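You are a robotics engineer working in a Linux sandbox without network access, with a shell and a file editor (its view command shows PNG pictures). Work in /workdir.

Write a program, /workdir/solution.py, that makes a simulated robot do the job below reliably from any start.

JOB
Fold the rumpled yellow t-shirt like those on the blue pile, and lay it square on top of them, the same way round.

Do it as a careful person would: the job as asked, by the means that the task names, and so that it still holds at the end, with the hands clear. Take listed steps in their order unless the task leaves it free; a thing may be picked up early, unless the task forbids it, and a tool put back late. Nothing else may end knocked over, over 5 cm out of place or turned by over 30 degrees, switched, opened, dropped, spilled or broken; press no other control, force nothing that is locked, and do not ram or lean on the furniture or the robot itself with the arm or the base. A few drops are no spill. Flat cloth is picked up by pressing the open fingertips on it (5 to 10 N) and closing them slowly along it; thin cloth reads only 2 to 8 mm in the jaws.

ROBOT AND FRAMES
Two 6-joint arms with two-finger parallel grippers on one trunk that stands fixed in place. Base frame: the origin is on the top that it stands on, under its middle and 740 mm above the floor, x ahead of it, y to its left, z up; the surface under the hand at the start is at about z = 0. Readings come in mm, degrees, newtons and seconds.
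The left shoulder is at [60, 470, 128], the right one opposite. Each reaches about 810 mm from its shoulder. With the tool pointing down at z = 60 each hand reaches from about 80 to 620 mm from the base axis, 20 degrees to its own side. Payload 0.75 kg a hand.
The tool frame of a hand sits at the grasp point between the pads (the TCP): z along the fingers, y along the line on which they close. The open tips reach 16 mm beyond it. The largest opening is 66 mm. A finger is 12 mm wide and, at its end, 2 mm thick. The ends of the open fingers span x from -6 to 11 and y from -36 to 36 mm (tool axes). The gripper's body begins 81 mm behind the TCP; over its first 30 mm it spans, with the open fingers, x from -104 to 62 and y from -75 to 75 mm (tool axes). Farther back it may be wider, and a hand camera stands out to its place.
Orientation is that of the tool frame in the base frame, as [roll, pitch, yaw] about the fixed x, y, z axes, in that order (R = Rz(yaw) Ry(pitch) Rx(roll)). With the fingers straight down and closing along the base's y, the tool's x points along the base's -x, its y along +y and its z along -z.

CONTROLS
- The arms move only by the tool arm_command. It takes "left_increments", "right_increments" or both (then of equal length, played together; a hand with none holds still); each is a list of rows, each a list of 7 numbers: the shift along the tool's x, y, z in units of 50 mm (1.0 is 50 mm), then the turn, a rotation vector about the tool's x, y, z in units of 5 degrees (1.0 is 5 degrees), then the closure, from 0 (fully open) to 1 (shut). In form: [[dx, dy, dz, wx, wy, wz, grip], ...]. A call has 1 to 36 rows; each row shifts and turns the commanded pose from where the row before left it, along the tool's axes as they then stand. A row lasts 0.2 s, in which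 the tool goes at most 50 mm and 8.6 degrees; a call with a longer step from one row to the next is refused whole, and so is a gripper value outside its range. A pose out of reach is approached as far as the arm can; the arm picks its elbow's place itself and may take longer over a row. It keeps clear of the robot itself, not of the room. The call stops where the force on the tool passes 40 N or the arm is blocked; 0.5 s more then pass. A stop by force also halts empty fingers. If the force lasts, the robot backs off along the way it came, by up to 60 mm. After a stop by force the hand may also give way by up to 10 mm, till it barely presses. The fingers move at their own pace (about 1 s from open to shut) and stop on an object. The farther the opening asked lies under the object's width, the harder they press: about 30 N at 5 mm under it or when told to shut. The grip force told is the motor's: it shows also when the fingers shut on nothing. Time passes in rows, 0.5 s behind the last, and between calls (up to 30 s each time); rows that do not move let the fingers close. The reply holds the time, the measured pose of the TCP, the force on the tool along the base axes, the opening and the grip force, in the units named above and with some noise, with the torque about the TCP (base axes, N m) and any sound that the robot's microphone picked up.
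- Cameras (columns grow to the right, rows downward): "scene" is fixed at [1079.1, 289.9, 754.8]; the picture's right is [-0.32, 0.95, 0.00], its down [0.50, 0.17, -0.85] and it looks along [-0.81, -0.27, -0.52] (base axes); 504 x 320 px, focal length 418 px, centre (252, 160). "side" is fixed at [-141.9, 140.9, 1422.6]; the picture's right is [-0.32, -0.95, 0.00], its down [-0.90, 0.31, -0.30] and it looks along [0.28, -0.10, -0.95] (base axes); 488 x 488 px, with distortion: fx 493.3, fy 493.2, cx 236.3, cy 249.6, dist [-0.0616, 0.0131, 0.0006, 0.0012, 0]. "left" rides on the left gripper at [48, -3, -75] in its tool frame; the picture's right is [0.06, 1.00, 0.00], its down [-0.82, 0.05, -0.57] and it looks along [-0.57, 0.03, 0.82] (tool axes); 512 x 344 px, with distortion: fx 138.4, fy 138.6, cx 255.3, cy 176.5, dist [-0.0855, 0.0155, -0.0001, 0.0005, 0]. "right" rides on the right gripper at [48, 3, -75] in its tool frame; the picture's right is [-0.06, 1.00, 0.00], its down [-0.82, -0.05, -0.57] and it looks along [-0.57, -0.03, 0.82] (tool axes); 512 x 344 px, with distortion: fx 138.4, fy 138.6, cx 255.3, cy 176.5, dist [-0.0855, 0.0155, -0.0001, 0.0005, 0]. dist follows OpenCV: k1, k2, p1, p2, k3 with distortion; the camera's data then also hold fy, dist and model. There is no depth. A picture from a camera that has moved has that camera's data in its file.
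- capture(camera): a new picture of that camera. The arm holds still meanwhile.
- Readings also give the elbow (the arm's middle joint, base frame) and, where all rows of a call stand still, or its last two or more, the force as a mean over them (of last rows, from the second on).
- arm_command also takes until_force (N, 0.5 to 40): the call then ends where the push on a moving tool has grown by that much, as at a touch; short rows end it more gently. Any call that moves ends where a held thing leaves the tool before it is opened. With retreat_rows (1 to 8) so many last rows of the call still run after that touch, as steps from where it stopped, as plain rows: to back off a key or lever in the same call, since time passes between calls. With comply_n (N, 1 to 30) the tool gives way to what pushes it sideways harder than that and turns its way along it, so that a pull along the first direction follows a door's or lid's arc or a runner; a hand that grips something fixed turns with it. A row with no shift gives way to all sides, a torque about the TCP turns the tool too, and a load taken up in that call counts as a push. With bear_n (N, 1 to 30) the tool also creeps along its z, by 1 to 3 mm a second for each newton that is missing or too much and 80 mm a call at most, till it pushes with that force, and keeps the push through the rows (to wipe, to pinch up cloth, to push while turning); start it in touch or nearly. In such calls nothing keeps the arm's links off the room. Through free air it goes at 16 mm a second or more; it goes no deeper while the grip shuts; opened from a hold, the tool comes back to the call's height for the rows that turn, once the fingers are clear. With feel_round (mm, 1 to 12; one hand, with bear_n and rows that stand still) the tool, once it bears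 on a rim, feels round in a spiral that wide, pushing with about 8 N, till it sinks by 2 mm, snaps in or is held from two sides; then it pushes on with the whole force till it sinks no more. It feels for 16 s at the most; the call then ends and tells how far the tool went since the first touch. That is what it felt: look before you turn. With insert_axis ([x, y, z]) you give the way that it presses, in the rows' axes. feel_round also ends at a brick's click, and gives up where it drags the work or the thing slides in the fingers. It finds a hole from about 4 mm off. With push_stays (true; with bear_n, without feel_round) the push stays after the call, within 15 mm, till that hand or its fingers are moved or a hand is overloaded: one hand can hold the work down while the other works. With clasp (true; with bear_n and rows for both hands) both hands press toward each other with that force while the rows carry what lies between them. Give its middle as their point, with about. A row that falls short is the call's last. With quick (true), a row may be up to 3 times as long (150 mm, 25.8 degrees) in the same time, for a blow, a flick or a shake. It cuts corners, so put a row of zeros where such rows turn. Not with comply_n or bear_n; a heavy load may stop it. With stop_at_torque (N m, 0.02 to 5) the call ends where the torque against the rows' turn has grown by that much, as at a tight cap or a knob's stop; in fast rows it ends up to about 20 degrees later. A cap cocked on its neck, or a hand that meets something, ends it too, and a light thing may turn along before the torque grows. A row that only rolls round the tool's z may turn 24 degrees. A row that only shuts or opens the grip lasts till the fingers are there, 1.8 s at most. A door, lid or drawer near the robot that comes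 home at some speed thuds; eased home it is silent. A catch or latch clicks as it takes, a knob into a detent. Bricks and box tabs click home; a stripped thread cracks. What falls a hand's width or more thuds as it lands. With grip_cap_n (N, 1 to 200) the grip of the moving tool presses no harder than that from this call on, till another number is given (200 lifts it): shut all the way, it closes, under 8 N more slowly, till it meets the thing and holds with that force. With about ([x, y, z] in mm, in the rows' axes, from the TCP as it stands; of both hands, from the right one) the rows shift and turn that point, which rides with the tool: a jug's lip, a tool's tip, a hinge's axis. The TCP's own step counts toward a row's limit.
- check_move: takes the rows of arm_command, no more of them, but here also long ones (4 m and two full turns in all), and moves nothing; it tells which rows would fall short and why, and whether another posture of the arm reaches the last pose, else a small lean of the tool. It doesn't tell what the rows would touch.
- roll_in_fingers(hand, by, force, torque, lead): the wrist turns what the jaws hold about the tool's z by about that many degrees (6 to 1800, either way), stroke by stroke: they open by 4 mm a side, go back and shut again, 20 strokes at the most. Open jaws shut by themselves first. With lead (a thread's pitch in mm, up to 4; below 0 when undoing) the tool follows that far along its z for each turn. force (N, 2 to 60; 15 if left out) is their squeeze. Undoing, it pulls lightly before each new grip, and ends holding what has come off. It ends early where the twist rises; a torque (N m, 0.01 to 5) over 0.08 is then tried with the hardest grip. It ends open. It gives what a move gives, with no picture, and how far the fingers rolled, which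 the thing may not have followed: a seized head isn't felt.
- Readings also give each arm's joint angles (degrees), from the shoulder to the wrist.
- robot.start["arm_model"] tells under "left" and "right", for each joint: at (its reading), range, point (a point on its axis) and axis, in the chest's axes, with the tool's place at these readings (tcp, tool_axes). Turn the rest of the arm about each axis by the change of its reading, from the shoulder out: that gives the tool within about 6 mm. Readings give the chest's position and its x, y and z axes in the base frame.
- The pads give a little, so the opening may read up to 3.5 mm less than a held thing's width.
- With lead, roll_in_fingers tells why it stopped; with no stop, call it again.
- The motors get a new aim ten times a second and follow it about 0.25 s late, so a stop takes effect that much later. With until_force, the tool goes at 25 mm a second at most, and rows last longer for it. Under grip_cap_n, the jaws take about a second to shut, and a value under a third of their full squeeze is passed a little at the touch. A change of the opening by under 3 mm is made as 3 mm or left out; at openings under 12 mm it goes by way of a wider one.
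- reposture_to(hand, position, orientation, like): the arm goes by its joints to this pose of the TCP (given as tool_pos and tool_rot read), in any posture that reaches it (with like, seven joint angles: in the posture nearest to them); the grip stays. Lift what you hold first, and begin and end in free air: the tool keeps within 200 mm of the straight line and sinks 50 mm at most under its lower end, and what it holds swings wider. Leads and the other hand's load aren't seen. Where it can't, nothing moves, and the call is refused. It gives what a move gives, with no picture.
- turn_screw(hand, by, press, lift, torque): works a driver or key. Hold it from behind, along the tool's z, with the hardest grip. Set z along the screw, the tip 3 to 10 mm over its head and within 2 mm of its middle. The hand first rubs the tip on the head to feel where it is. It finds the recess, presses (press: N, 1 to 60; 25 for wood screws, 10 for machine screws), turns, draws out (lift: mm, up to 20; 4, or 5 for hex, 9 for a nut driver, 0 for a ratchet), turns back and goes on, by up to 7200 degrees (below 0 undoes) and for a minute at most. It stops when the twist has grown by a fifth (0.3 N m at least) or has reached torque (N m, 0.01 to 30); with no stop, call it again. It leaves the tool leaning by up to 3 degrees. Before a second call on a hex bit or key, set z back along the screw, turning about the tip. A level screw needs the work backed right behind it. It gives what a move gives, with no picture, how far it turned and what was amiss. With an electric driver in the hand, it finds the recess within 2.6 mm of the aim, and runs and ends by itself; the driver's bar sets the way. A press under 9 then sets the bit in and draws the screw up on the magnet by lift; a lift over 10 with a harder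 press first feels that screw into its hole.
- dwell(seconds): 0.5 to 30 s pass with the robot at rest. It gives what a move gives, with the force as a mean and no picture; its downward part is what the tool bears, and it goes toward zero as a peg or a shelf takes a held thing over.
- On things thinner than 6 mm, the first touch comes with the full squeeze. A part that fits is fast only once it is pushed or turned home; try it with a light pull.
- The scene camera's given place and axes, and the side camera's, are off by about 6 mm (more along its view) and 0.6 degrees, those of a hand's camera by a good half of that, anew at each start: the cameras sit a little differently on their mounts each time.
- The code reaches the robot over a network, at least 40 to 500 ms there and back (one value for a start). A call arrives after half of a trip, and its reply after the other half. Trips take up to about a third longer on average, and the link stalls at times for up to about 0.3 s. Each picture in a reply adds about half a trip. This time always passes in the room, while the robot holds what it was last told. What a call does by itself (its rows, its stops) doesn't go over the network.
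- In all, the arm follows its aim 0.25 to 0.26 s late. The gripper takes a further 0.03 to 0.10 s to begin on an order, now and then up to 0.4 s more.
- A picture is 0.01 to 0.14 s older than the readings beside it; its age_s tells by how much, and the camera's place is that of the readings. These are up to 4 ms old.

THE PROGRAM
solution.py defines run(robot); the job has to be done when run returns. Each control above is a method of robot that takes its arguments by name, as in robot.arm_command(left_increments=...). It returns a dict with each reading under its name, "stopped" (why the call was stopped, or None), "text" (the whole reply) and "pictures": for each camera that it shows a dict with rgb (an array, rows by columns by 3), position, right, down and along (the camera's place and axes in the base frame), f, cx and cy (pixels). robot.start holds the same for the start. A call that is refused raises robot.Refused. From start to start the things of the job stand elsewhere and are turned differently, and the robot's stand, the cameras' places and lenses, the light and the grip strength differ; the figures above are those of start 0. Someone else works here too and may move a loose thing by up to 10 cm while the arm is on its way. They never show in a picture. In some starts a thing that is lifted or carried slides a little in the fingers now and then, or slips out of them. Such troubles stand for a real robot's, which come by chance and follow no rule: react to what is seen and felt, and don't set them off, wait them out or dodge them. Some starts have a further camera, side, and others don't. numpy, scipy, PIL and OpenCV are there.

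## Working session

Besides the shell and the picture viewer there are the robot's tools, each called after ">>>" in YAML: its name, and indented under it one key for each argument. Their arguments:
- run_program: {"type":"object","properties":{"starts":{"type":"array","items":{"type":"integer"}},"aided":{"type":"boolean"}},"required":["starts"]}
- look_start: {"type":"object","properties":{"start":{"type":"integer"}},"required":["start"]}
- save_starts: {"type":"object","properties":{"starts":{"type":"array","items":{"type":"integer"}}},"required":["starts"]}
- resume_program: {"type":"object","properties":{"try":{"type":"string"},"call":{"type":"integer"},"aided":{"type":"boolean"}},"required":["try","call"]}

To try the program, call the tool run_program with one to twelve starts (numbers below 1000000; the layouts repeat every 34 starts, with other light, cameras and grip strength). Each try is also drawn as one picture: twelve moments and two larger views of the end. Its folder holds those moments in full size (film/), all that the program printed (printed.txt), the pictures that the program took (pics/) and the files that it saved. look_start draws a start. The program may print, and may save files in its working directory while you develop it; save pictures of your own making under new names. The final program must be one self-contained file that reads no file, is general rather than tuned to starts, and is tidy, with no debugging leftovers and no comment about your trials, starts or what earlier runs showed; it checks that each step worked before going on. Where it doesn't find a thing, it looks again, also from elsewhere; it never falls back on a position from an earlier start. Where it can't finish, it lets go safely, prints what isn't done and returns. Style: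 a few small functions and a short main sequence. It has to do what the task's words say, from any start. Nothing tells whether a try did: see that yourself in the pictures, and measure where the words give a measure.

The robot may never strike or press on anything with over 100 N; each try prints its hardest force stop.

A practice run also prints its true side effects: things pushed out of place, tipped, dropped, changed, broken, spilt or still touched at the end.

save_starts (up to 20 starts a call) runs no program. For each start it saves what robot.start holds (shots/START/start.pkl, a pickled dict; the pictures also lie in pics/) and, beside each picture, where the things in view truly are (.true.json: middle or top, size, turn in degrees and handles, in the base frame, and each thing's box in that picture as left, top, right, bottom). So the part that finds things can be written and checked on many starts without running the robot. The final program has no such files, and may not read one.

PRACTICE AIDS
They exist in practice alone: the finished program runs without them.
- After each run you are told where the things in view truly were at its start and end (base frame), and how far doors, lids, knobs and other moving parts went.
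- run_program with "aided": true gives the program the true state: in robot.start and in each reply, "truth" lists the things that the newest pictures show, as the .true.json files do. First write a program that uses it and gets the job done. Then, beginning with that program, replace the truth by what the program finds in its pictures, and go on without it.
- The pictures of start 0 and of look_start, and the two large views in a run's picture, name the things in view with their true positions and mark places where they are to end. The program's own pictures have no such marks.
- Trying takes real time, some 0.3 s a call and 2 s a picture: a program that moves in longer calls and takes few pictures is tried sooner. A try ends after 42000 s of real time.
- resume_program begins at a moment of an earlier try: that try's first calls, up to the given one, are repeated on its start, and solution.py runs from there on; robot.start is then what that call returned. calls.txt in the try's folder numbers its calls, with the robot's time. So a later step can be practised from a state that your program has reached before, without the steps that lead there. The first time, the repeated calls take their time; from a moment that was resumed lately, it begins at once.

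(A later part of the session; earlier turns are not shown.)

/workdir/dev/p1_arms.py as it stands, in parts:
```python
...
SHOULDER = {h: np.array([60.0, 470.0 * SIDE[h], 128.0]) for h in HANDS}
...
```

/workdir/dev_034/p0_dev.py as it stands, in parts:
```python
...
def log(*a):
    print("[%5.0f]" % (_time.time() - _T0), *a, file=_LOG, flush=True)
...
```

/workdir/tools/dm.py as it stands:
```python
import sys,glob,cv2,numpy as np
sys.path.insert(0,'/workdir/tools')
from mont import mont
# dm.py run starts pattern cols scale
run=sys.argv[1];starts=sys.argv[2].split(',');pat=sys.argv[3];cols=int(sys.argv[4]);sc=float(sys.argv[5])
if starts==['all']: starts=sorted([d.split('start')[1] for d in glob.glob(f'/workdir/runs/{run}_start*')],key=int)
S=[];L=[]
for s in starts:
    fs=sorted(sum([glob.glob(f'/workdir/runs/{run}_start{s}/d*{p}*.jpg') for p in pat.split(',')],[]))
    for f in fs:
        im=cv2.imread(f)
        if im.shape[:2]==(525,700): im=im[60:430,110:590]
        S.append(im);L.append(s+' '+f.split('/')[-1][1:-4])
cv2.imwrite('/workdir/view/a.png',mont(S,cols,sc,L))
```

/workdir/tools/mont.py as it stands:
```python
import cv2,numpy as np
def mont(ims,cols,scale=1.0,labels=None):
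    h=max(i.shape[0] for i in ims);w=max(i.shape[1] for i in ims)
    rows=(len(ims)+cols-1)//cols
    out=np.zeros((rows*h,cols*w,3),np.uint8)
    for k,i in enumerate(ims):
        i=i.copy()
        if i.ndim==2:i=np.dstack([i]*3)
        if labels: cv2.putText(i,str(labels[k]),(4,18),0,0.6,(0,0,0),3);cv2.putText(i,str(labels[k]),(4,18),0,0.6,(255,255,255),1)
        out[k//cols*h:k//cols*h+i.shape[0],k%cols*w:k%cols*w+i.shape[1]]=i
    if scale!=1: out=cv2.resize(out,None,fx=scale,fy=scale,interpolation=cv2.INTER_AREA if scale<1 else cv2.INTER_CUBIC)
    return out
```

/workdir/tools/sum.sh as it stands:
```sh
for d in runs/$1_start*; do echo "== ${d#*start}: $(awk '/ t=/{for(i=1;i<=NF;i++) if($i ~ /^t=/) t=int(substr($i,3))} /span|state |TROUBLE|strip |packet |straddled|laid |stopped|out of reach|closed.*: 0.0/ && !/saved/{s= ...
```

```bash
cd /workdir; bash tools/sum.sh 035 | cut -c1-420; python - <<'E'
import glob,collections,numpy as np
R=collections.defaultdict(dict)
for d in glob.glob('/workdir/runs/035_start*'):
    for l in open(d+'/log.txt'):
        if 'RESULT' in l:
            g,n,v,dd=l.split('RESULT')[1].split(); R[(g,d.split('start')[1],dd)].setdefault(n,float(v))
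for k in sorted(R): print(k,' '.join('%s%.2f'%(n,R[k].get(n,0)) for n in 'ABCDEFGH'))
for g in '12': print(g,' '.join('%s%.3f'%(n,np.mean([R[k][n] for k in R if k[0]==g and len(R[k])==8])) for n in 'ABCDEFGH'))
E
```

```text
== 0: 0.271down 355/420@13; span 379@83; 0.636up 85/225@99; 0.912down 115/26@200; TROUBLE the shirt could not be laid flat in time@294; 
== 1: 0.2up 343/351@12; span 372@69; 0.618down 156/175@83; 0.85up 93/39@184; TROUBLE the shirt could not be laid flat in time@275; 
== 12: 0.209up 332/327@18; span 334@94; 0.556down 149/222@111; 0.76down 26/97@217; TROUBLE the shirt could not be laid flat in time@316; 
== 13: 0.202up 330/333@10; span 361@77; 0.497up 180/142@93; span 403@154; 0.546up 207/173@169; TROUBLE the shirt could not be laid flat in time@262; 
== 17: 0.201down 354/360@13; span 434@73; 0.606down 109/182@87; 0.761up 142/80@201; REACH@205; REACH@207; closed {'left': 0.0, 'right': 0.0}@209; REACH@212; REACH@214; closed {'left': 0.0, 'right': 0.0}@216; STOP in row 3 (right hand): the arm was blocked (hand on the robot's body);@218; REACH@219; REACH@222; closed {'left': 0.0, 'right': 0.0}@224; STOP in row 4 (right hand): the arm was blocked (hand on the robot's 
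== 196: 0.223down 340/451@12; span 385@64; 0.518down 219/199@81; span 386@151; 0.567down 208/170@167; span 437@235; 0.77down 39/202@250; TROUBLE the shirt could not be laid flat in time@346; 
== 2: 0.219down 336/347@18; span 410@83; 0.669up 46/220@101; 0.923down 58/72@217; strip [418. 196.] [230.  17.] 88.60282135009766@251; packet [211. 218.] [229. 120.] 88.60282135009766@295; straddled {'left': 8.2, 'right': 7.4}@308; laid [-6. -5.] [220. 209.] 6 {'shirt': {'name': 'yellow t-sh@327; REACH@332; REACH@333; STOP in row 8 (right hand): the force on the tool passed its limit at 56 N @335; TROUBLE the pile co
== 3: 0.2down 343/312@18; span 324@97; 0.569down 101/243@111; 0.838up 18/40@236; TROUBLE the shirt could not be laid flat in time@341; 
== 4: 0.212up 347/322@16; span 439@74; 0.588down 93/205@91; 0.862up 115/43@199; span 451@272; TROUBLE the shirt could not be laid flat in time@282; 
== 55: 0.206down 354/337@16; span 414@86; 0.791up 40/59@100; span 400@142; 0.547down 129/223@156; span 354@193; 0.522up 205/250@207; span 337@256; TROUBLE the shirt could not be laid flat in time@266; 
== 7: 0.204up 351/332@18; span 429@89; 0.615down 87/178@109; 0.721up 191/125@229; REACH@268; REACH@289; REACH@299; REACH@322; REACH@336; TROUBLE the shirt could not be laid flat in time@345; 
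== 8: 0.239up 302/303@18; span 425@79; 0.658down 57/218@98; 0.749down 129/86@217; TROUBLE the shirt could not be laid flat in time@323; 
('1', '0', '300') A0.94 B0.93 C0.88 D0.83 E0.89 F0.86 G0.93 H0.87
('1', '1', '305') A0.82 B0.83 C0.81 D0.75 E0.81 F0.85 G0.80 H0.73
('1', '12', '217') A0.75 B0.72 C0.64 D0.75 E0.71 F0.71 G0.77 H0.72
('1', '13', '240') A0.78 B0.81 C0.82 D0.76 E0.82 F0.81 G0.83 H0.78
('1', '17', '289') A0.80 B0.80 C0.82 D0.70 E0.75 F0.76 G0.82 H0.70
('1', '196', '305') A0.74 B0.88 C0.74 D0.73 E0.77 F0.78 G0.89 H0.72
('1', '2', '305') A0.86 B0.88 C0.81 D0.86 E0.89 F0.89 G0.87 H0.80
('1', '3', '286') A0.81 B0.80 C0.80 D0.80 E0.81 F0.80 G0.81 H0.79
('1', '4', '303') A0.80 B0.83 C0.82 D0.73 E0.77 F0.78 G0.81 H0.73
('1', '7', '285') A0.73 B0.74 C0.74 D0.70 E0.68 F0.68 G0.74 H0.69
('1', '8', '305') A0.73 B0.87 C0.90 D0.69 E0.84 F0.82 G0.74 H0.69
('2', '0', '291') A0.94 B0.92 C0.94 D0.75 E0.90 F0.91 G0.93 H0.82
('2', '1', '305') A0.75 B0.79 C0.81 D0.71 E0.85 F0.84 G0.69 H0.70
('2', '12', '304') A0.91 B0.91 C0.84 D0.87 E0.85 F0.87 G0.90 H0.87
('2', '3', '305') A0.91 B0.91 C0.87 D0.83 E0.91 F0.95 G0.94 H0.82
('2', '7', '220') A0.75 B0.75 C0.75 D0.72 E0.76 F0.76 G0.74 H0.69
('2', '8', '305') A0.70 B0.69 C0.74 D0.66 E0.71 F0.72 G0.67 H0.66
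1 A0.796 B0.826 C0.798 D0.755 E0.795 F0.795 G0.819 H0.747
2 A0.827 B0.828 C0.825 D0.757 E0.830 F0.842 G0.812 H0.760
```

```bash
cd /workdir; python tools/dm.py 035 0,1,2,3,4,7 state 7 0.7
```

```text
(no output)
```

View /workdir/view/a.png

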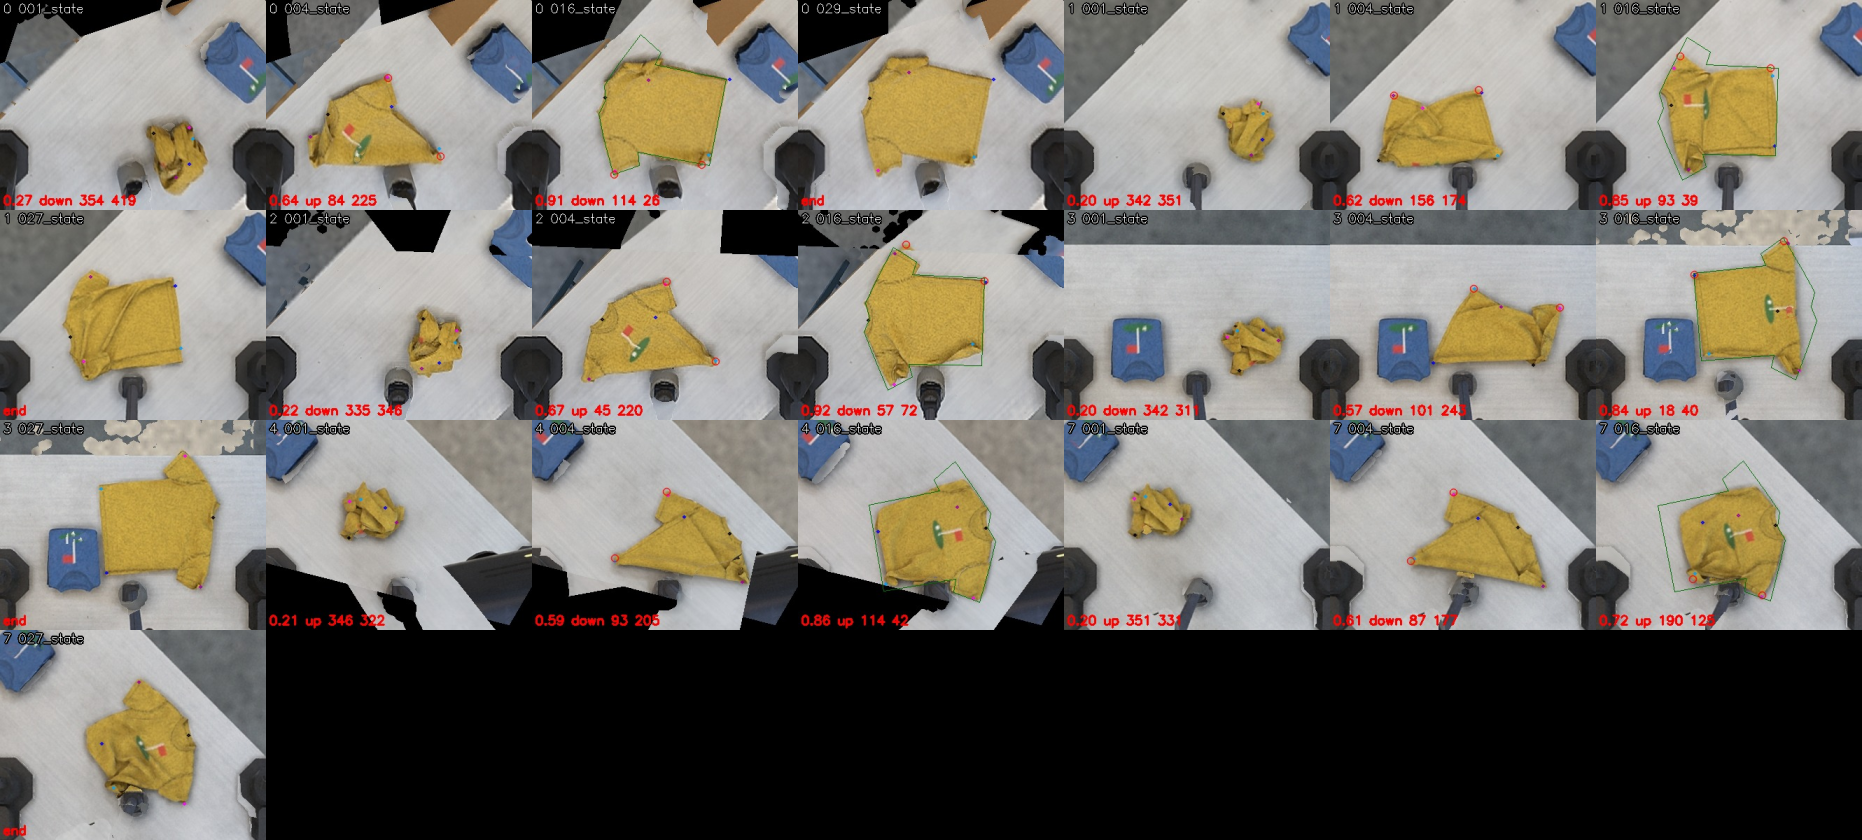

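View /workdir/runs/035_start2/film.png

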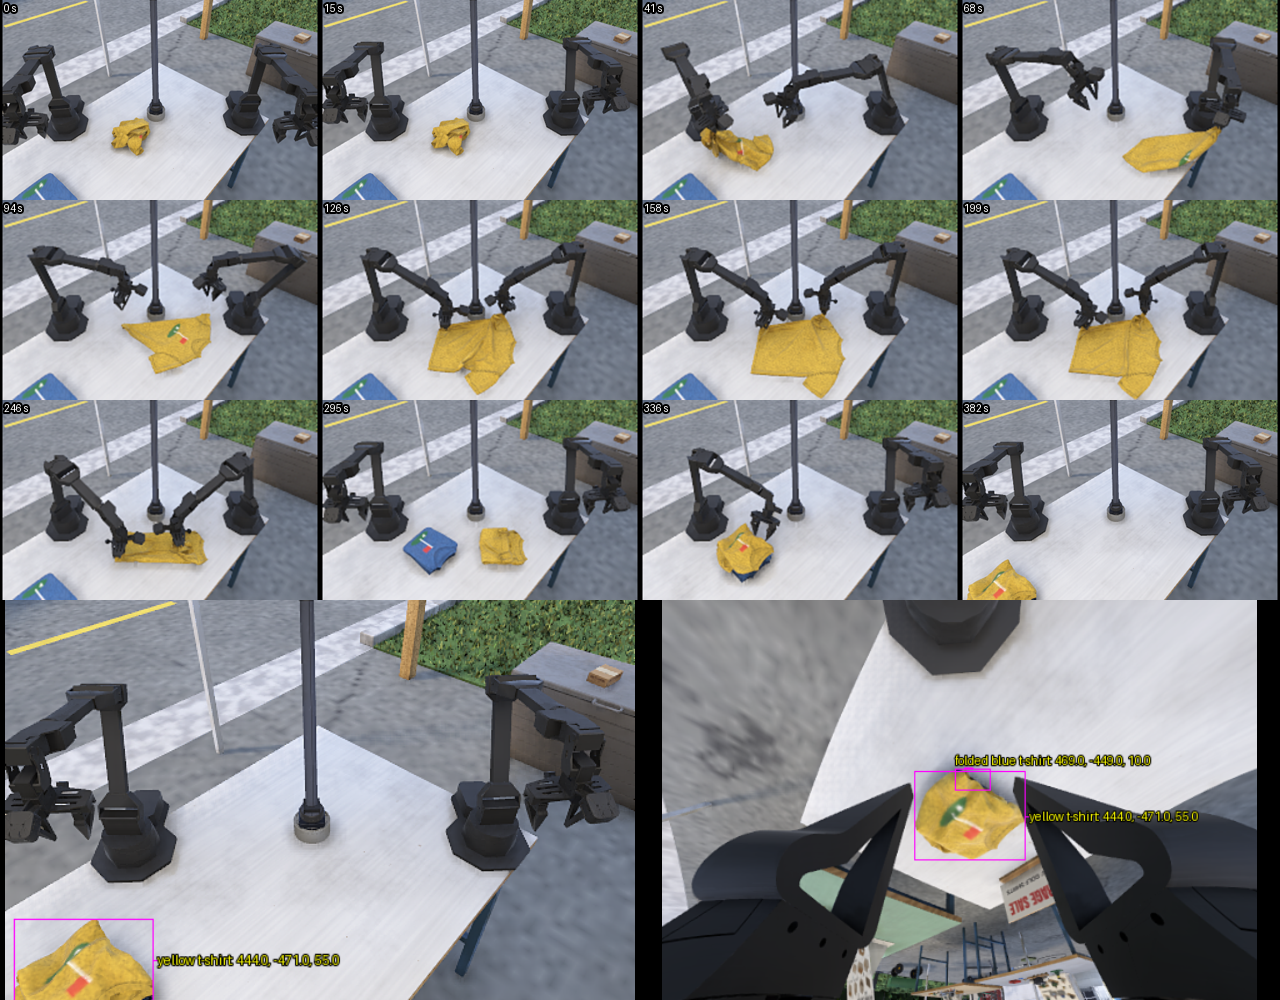

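```bash
cd /workdir; cat > work/land.py <<'E'
import sys,glob,cv2,numpy as np
sys.path.insert(0,'/workdir/tools')
from mont import mont
S=[];L=[]
for key in sys.argv[2].split(','):
    s,g=key.split(':'); d='/workdir/runs/%s_start%s'%(sys.argv[1],s); M={}; cur=None
    for l in open(d+'/log.txt'):
        if 'RESULT' in l: cur=l.split('RESULT')[1].split()
        if 'saved' in l and 'land' in l and cur[0]==g: M.setdefault(cur[1],int(l.split('saved')[1].split()[0]))
    for n in sys.argv[3]:
        im=cv2.imread(d+'/d%03d_land.jpg'%M[n]) if n in M else np.zeros((300,380,3),np.uint8)
        o=90 if int(s)%34 in(3,12,21,26,27,28) else 50
        S.append(im[20:300,o:o+280]);L.append(key+n)
cv2.imwrite('/workdir/view/a.png',mont(S,len(sys.argv[3]),float(sys.argv[4]),L))
E
python work/land.py 035 0:1,1:1,2:1,4:1,8:1,17:1 ABCDEFGH 0.78; cp view/a.png view/b.png;  python work/land.py 035 3:1,12:1,13:1,196:1,7:1,3:2 ABCDEFGH 0.78
```

```text
(no output)
```

View /workdir/view/b.png

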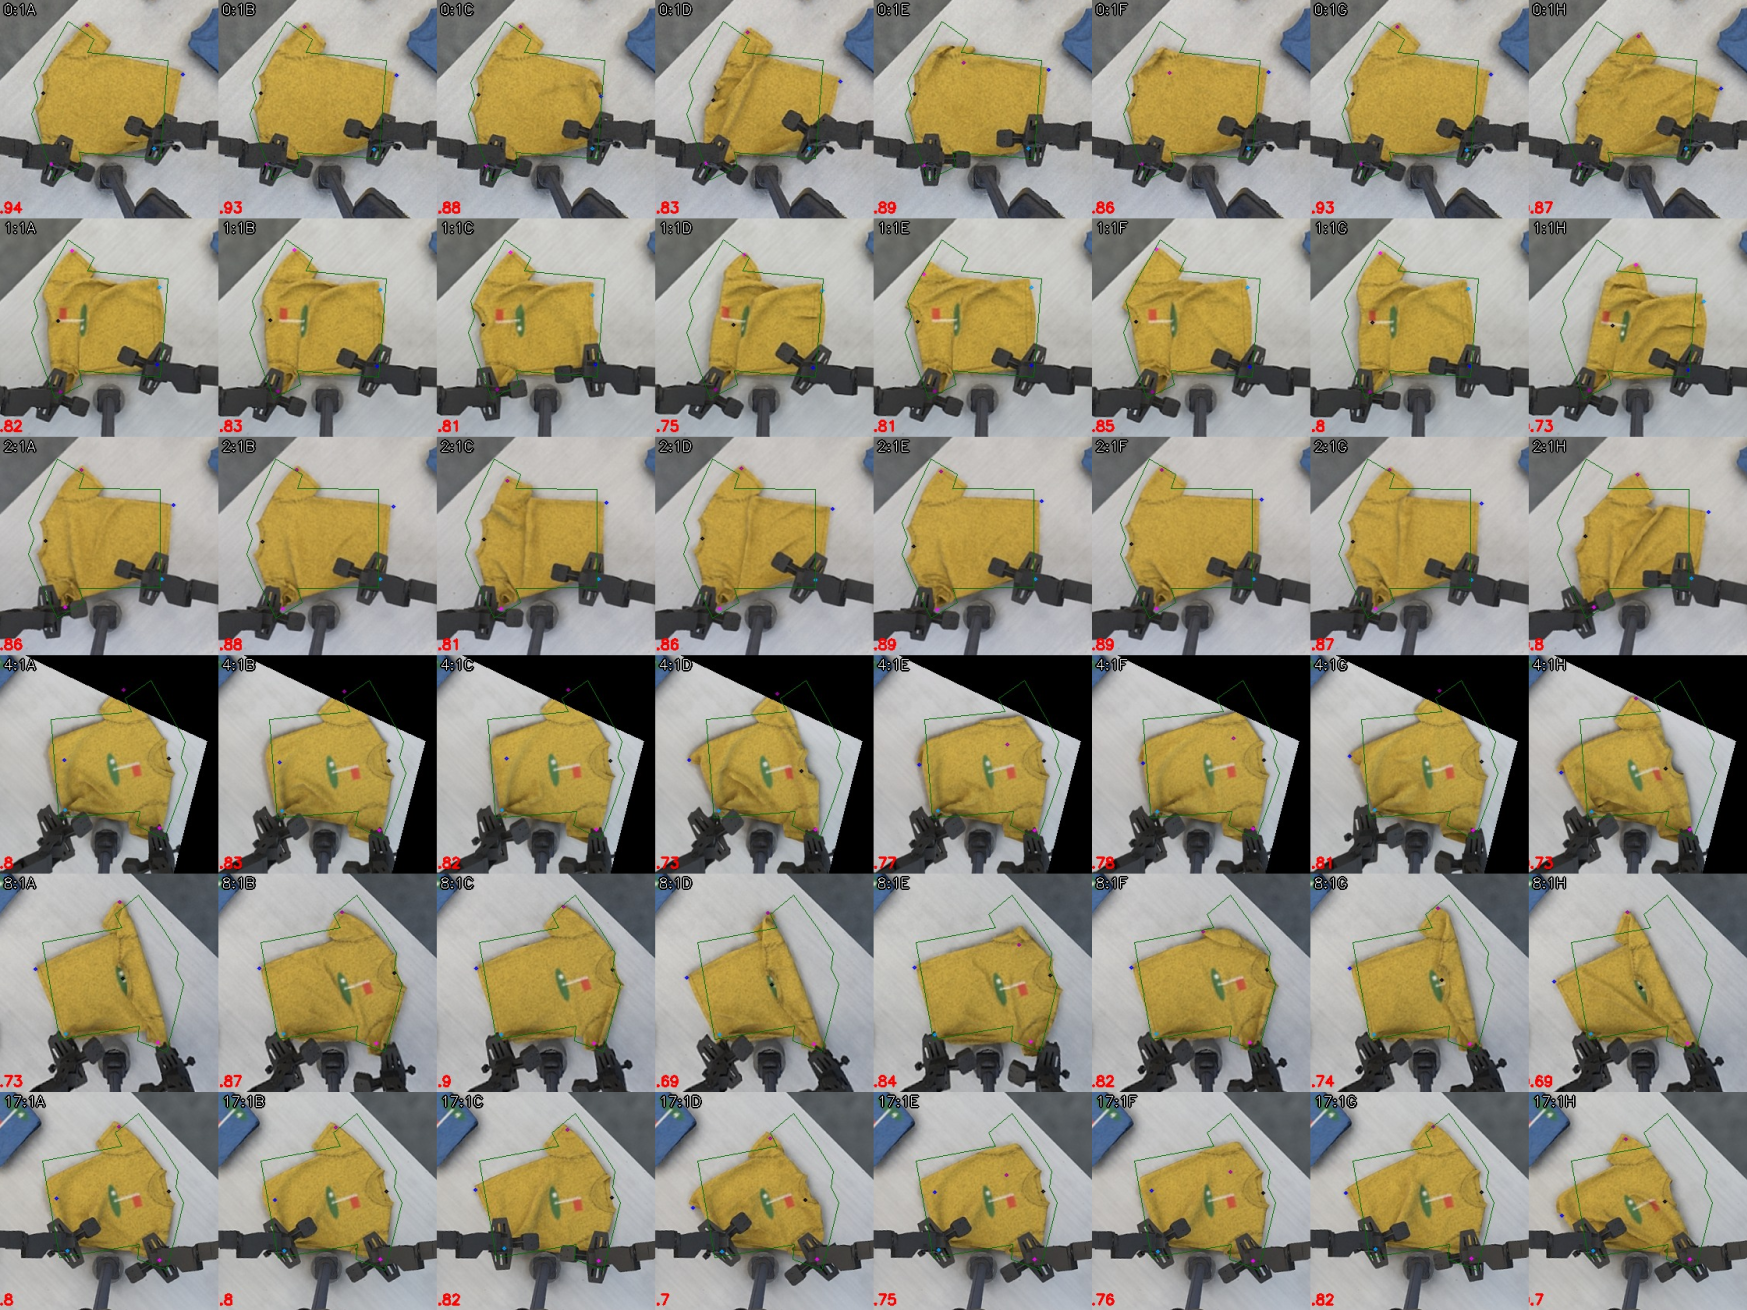

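View /workdir/view/a.png

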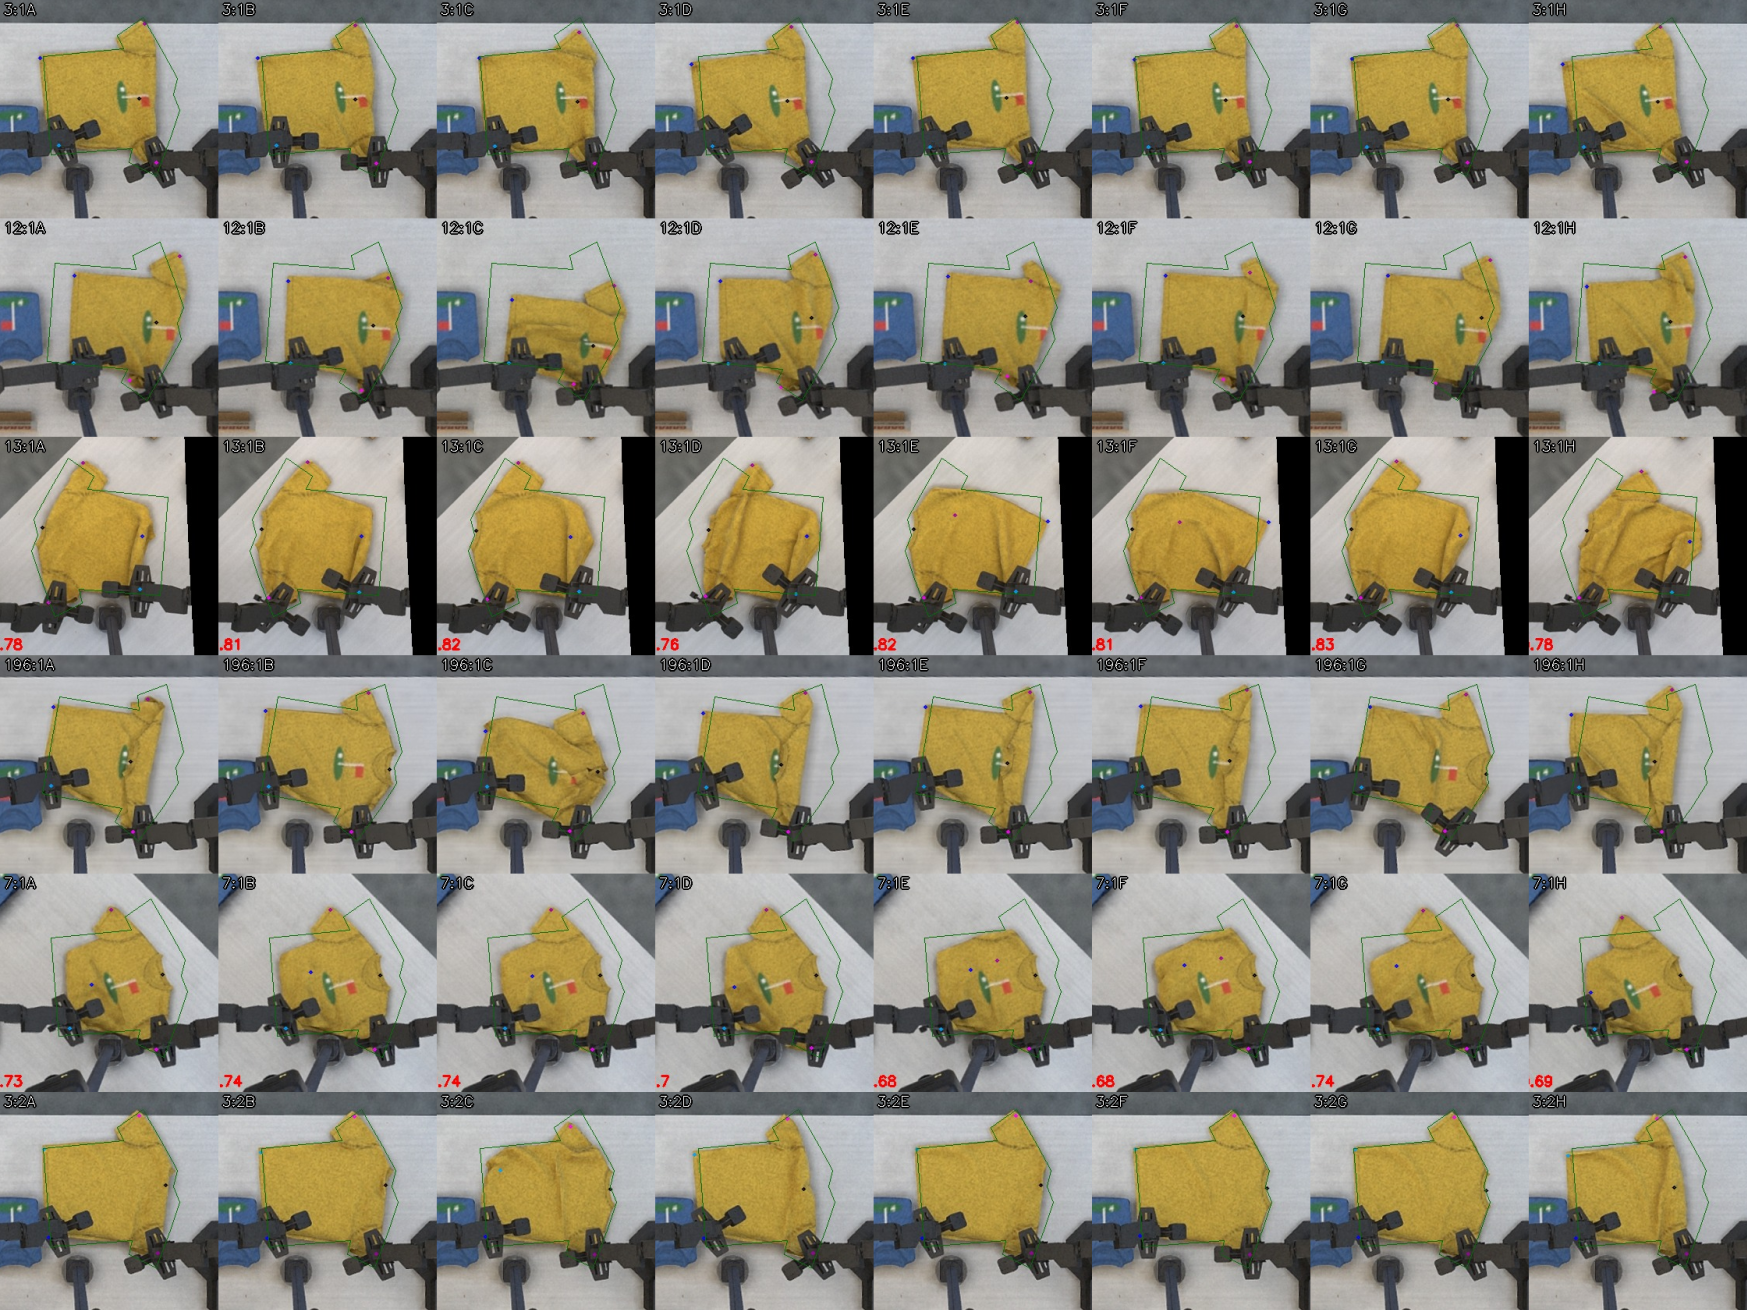

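```bash
cd /workdir
python tools/dm.py 035 2 strip,packet,hang,laid,end 3 1.2; cp view/a.png view/b.png; python tools/dm.py 035 2 sight 8 0.9; sed -n '/straddled/,$p' runs/035_start2/log.txt | cut -c1-330 | head -60
```

```text
[ 2954] straddled {'left': 8.2, 'right': 7.4}
[ 3034] t=311.8 | l [307, 121, 285] e[-4, -4, -16] w6.6 F[-2, 0, -4] | r [144, 125, 274] e[0, 5, -24] w6.7 F[1, 1, -2]  
[ 3159] t=317.9 | l [239, -60, 297] e[4, 3, -2] w5.1 F[-1, 6, -5] | r [364, -166, 314] e[-5, 1, 13] w6.7 F[-7, -4, -5]  
[ 3167] saved 27 hang
[ 3242] t=322.0 | l [127, -214, 71] e[12, 4, -1] w5.1 F[1, 6, 1] | r [249, -326, 82] e[2, 0, 6] w6.7 F[2, 3, 0]  
[ 3279] t=323.9 | l [91, -181, 160] e[-5, -4, -26] w36.2 F[0, -2, -3] | r [262, -341, 199] e[-2, -3, -3] w35.7 F[-1, 0, -2]  
[ 3282] t=327.9 | l [249, 480, 289] e[-11, 0, 23] w65.9 F[-3, -1, -4] | r [257, -175, 316] e[1, -2, 0] w64.3 F[-2, -4, -3]  
[ 3283] saved 28 laid
[ 3283] laid [-6. -5.] [220. 209.] 6 {'shirt': {'name': 'yellow t-shirt', 'centre': [215.0, -241.0, 55.0], 'corners': [[352.0, -204.0, 51.0], [185.0, -97.0, 45.0], [95.0, -247.0, 68.0], [248.0, -353.0, 49.0]], 'top_z': 89.0, 'own_corners': [[210.0, -134.0, 47.0], [335.0, -265.0, 17.0], [252.0, -218.0, 56.0], [221.0, -211.0, 46.0
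[ 3286] t=332.3 | l [257, 481, 281] e[-3, 1, 15] w65.9 F[0, -2, 3] | r [117, -120, 95] e[4, 1, 36] w64.3 F[0, 1, 3]  ["right hand out of reach, approached as far as the arm can: row 15 (row 15: the arm would meet the robot's body; short by 33.0 mm and 0.0 degrees)"]
[ 3287] t=333.4 | r [117, -120, 95] e[-4, 7, 71] w64.3 F[0, 1, 2]  ["right hand out of reach, approached as far as the arm can: row 1 (row 1: the arm would meet the robot's body; short by 28.0 mm and 0.0 degrees)"]
[ 3332] t=335.8 | r [179, -162, 58] e[-37, 37, 34] w64.3 F[0, -4, 1] stopped in row 8 (right hand): the force on the tool passed its limit at 56 N (the readings are from after the stop); the commanded pose is now the measured one 
[ 3355] t=337.5 | r [183, -178, 137] e[-1, -3, -7] w64.3 F[0, 0, -2]  
[ 3363] t=342.1 | l [260, 481, 274] e[0, 1, 8] w65.9 F[1, 0, 3] | r [504, -416, 284] e[-2, 6, -2] w64.3 F[-7, 0, -4]  
[ 3365] t=344.6 | l [260, 481, 269] e[0, 1, 3] w65.9 F[2, 0, 4] | r [395, -257, 347] e[0, -1, 1] w64.3 F[-6, -3, -5]  
[ 3367] t=346.6 | l [260, 481, 267] e[0, 1, 1] w65.9 F[2, 1, 4] | r [338, -204, 286] e[4, 3, 0] w64.3 F[4, 5, 3]  
[ 3369] t=348.6 | l [260, 480, 266] e[0, 0, 0] w65.9 F[2, 1, 3] | r [321, -214, 162] e[0, 0, 2] w64.3 F[5, 4, 2]  
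[ 3369] pile [ 288. -246.] [ 286. -248.] 45 [279.0, -254.0, 31.0] -41.0
[ 3372] t=353.0 | l [260, 480, 266] e[0, 0, 0] w65.9 F[3, 2, 3] | r [179, -142, 66] e[-2, 2, 7] w64.3 F[0, 0, 2]  
[ 3373] t=354.4 | r [184, -148, 26] e[-4, 3, 3] w64.3 F[0, 0, 2]  
[ 3400] t=356.7 | r [277, -240, 18] e[-1, 1, -6] w64.3 F[1, 5, 0]  
[ 3426] t=358.5 | r [346, -309, 20] e[-1, 0, -3] w64.3 F[3, 4, -2]  
[ 3448] t=360.4 | r [411, -380, 23] e[-5, -1, 0] w64.3 F[-5, -1, 0]  
[ 3461] t=362.0 | r [389, -356, 138] e[2, -6, -6] w64.3 F[0, 0, -3]  
[ 3463] t=364.5 | l [260, 480, 266] e[0, 0, 0] w65.9 F[3, 1, 3] | r [519, -445, 286] e[4, 1, 0] w64.3 F[-8, 0, -4]  
[ 3465] t=366.7 | l [260, 480, 266] e[0, 0, 0] w65.9 F[1, 1, 2] | r [530, -478, 163] e[2, 3, 2] w64.3 F[-1, 1, 1]  
[ 3466] pile [ 484. -480.] [ 481. -483.] 49 [479.0, -467.0, 31.0] -47.0
[ 3468] t=370.0 | l [260, 480, 266] e[0, 0, 0] w65.9 F[4, 0, 3] | r [587, -580, 58] e[-1, 0, -2] w64.3 F[1, 0, 2]  
[ 3469] t=371.4 | r [579, -574, 21] e[-2, 0, -4] w64.3 F[-12, 3, 0]  
[ 3478] t=372.8 | r [540, -536, 13] e[0, -2, -10] w64.3 F[12, -4, -2]  
[ 3500] t=374.5 | r [569, -558, 137] e[3, 3, -8] w64.3 F[1, 0, -3]  
[ 3506] t=376.5 | l [260, 480, 266] e[0, 0, 0] w65.9 F[2, 0, 1] | r [518, -474, 293] e[7, -4, 7] w64.3 F[10, 0, 5]  
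[ 3508] t=378.5 | l [260, 480, 266] e[0, 0, 0] w65.9 F[1, 0, 1] | r [520, -470, 167] e[-1, -1, 6] w64.3 F[6, -1, 1]  
[ 3509] pile [ 476. -469.] [ 473. -472.] 53 [470.0, -456.0, 31.0] -41.0
[ 3509] TROUBLE the pile could not be slid into place
[ 3510] t=381.3 | l [260, 480, 266] e[0, 0, 0] w65.9 F[1, -1, 0] | r [262, -476, 275] e[2, 4, 9] w64.3 F[3, 1, 3]  
[ 3511] saved 29 end
```

View /workdir/view/b.png

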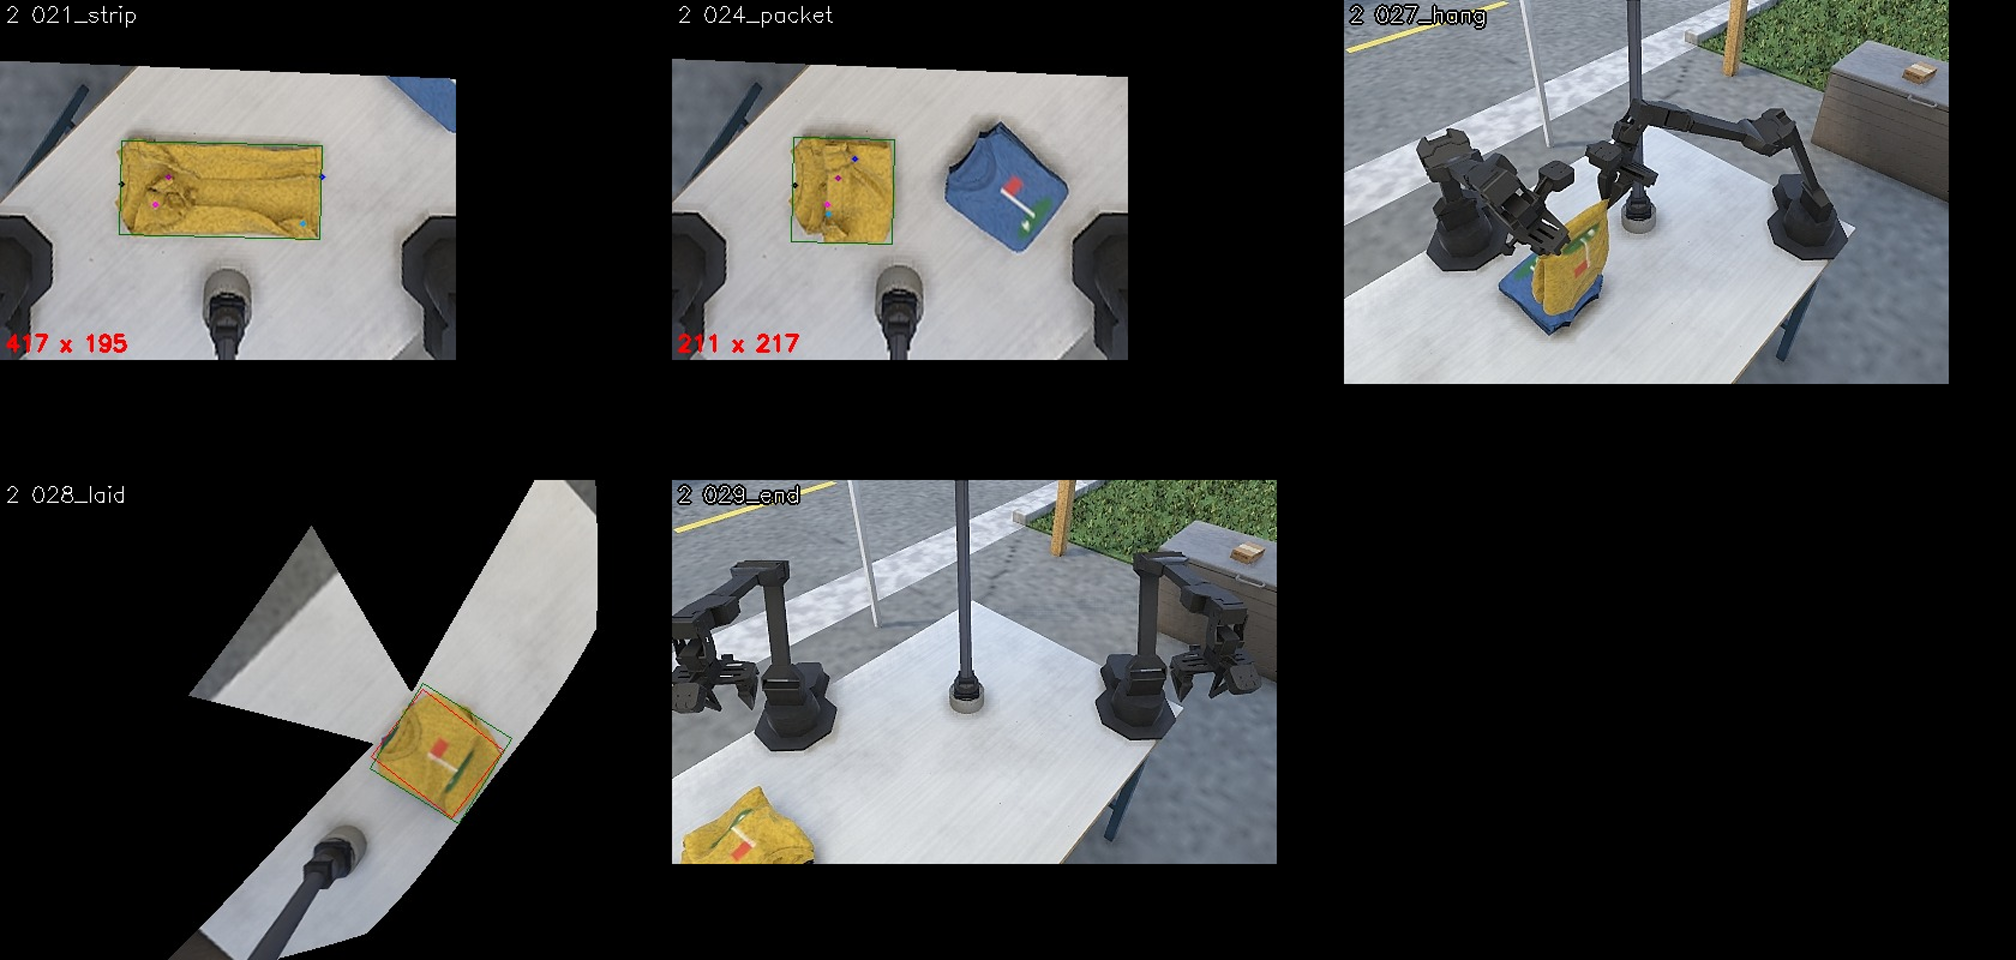

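View /workdir/view/a.png

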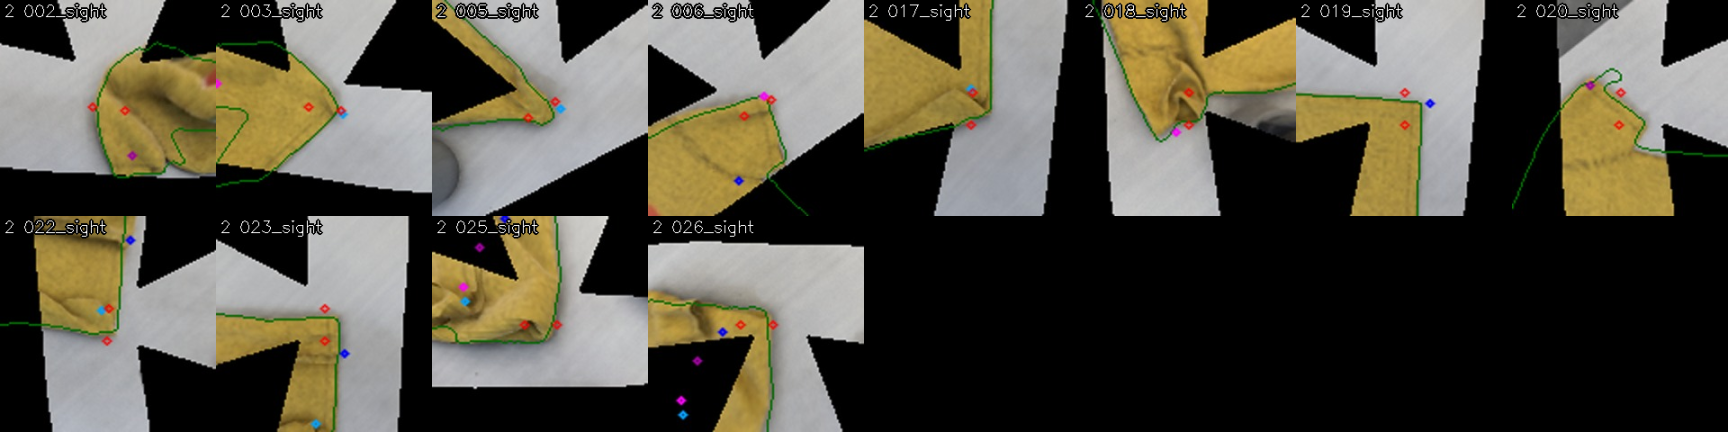

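```bash
cd /workdir; grep "laid \[" runs/035_start2/log.txt | cut -c1-1500; grep -n "capture" runs/035_start2/calls.txt | awk '{printf "%s %s; ",$1,$2}' | cut -c700-; ls runs/035_start2/pics/*.png | tail -32 | xargs -n1 basename | tr '\n' ' '; cat tools/top.py tools/zoom.py
```

```text
[ 3283] laid [-6. -5.] [220. 209.] 6 {'shirt': {'name': 'yellow t-shirt', 'centre': [215.0, -241.0, 55.0], 'corners': [[352.0, -204.0, 51.0], [185.0, -97.0, 45.0], [95.0, -247.0, 68.0], [248.0, -353.0, 49.0]], 'top_z': 89.0, 'own_corners': [[210.0, -134.0, 47.0], [335.0, -265.0, 17.0], [252.0, -218.0, 56.0], [221.0, -211.0, 46.0]], 'lies_open': 0.31, 'neck': [267.0, -132.0, 43.0]}, 'pile': {'name': 'folded blue t-shirt', 'centre': [232.0, -216.0, 31.0], 'size': [189.0, 229.0, 21.0], 'yaw': -39.0, 'tilt': 0, 'foot_top_z': [21.0, 42.0]}}
376.8; 169:169 378.8; 171:171 381.7; 
090_side.png 094_side.png 098_side.png 102_side.png 105_side.png 109_scene.png 111_left.png 113_right.png 114_left.png 121_right.png 122_left.png 129_scene.png 131_left.png 132_right.png 139_right.png 141_right.png 151_right.png 153_right.png 156_scene.png 158_right.png 159_left.png 166_scene.png 170_right.png 177_right.png 179_right.png 181_right.png 183_right.png 192_right.png 194_right.png 201_right.png 203_right.png 205_scene.png """top.py RUNDIR z x,y half name... -> view/a.png : enlarged top views of saved pictures"""
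import sys,json,cv2,numpy as np
sys.path.insert(0,'/workdir/tools')
from mont import mont
def top(f,z,c,half,px=480):
    p=json.load(open(f[:-4]+'.json'));im=cv2.imread(f)
    s=np.linspace(half,-half,px);X,Y=np.meshgrid(c[0]+s,c[1]+s,indexing='ij')
    r=(np.dstack([X,Y,X*0+z])-p['position'])@np.array([p['right'],p['down'],p['along']]).T
    x,y=r[...,0]/r[...,2],r[...,1]/r[...,2];k1,k2,p1,p2,k3=p.get('dist',[0]*5);r2=x*x+y*y;g=1+r2*(k1+r2*(k2+r2*k3))
    return cv2.remap(im,np.float32(p['cx']+p['f']*x*g),np.float32(p['cy']+p.get('fy',p['f'])*y*g),cv2.INTER_CUBIC)
if __name__=='__main__':
    d,z,c,half=sys.argv[1:5];c=[float(v) for v in c.split(',')]
    cv2.imwrite('/workdir/view/a.png',mont([top(f'/workdir/runs/{d}/pics/{n}.png',float(z),c,float(half)) for n in sys.argv[5:]],3,1,sys.argv[5:]))
import cv2,sys,numpy as np
# zoom.py out scale file:x0,y0,x1,y1 ...
S=[]
for a in sys.argv[2:]:
    f,b=a.split(':');x0,y0,x1,y1=map(int,b.split(','));im=cv2.imread(f)[y0:y1,x0:x1]
    k=float(sys.argv[1])/im.shape[0];S.append(cv2.resize(im,None,fx=k,fy=k,interpolation=cv2.INTER_CUBIC)[:int(sys.argv[1])-1])
cv2.imwrite('/workdir/view/a.png',np.hstack(S))
```

```bash
cd /workdir; P=runs/035_start2/pics; python tools/zoom.py 440 $P/129_scene.png:130,150,400,320 $P/156_scene.png:230,160,390,320 $P/170_right.png:190,70,320,200; cp view/a.png view/b.png; ls runs/035_start2/film; python tools/zoom.py 440 $P/153_right.png:150,40,360,240 $P/183_right.png:150,40,360,240 $P/166_scene.png:120,130,280,290 $P/205_scene.png:0,200,140,320
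```

```text
00_0s.png
01_15s.png
02_41s.png
03_68s.png
04_94s.png
05_126s.png
06_158s.png
07_199s.png
08_246s.png
09_295s.png
10_336s.png
11_382s.png
```

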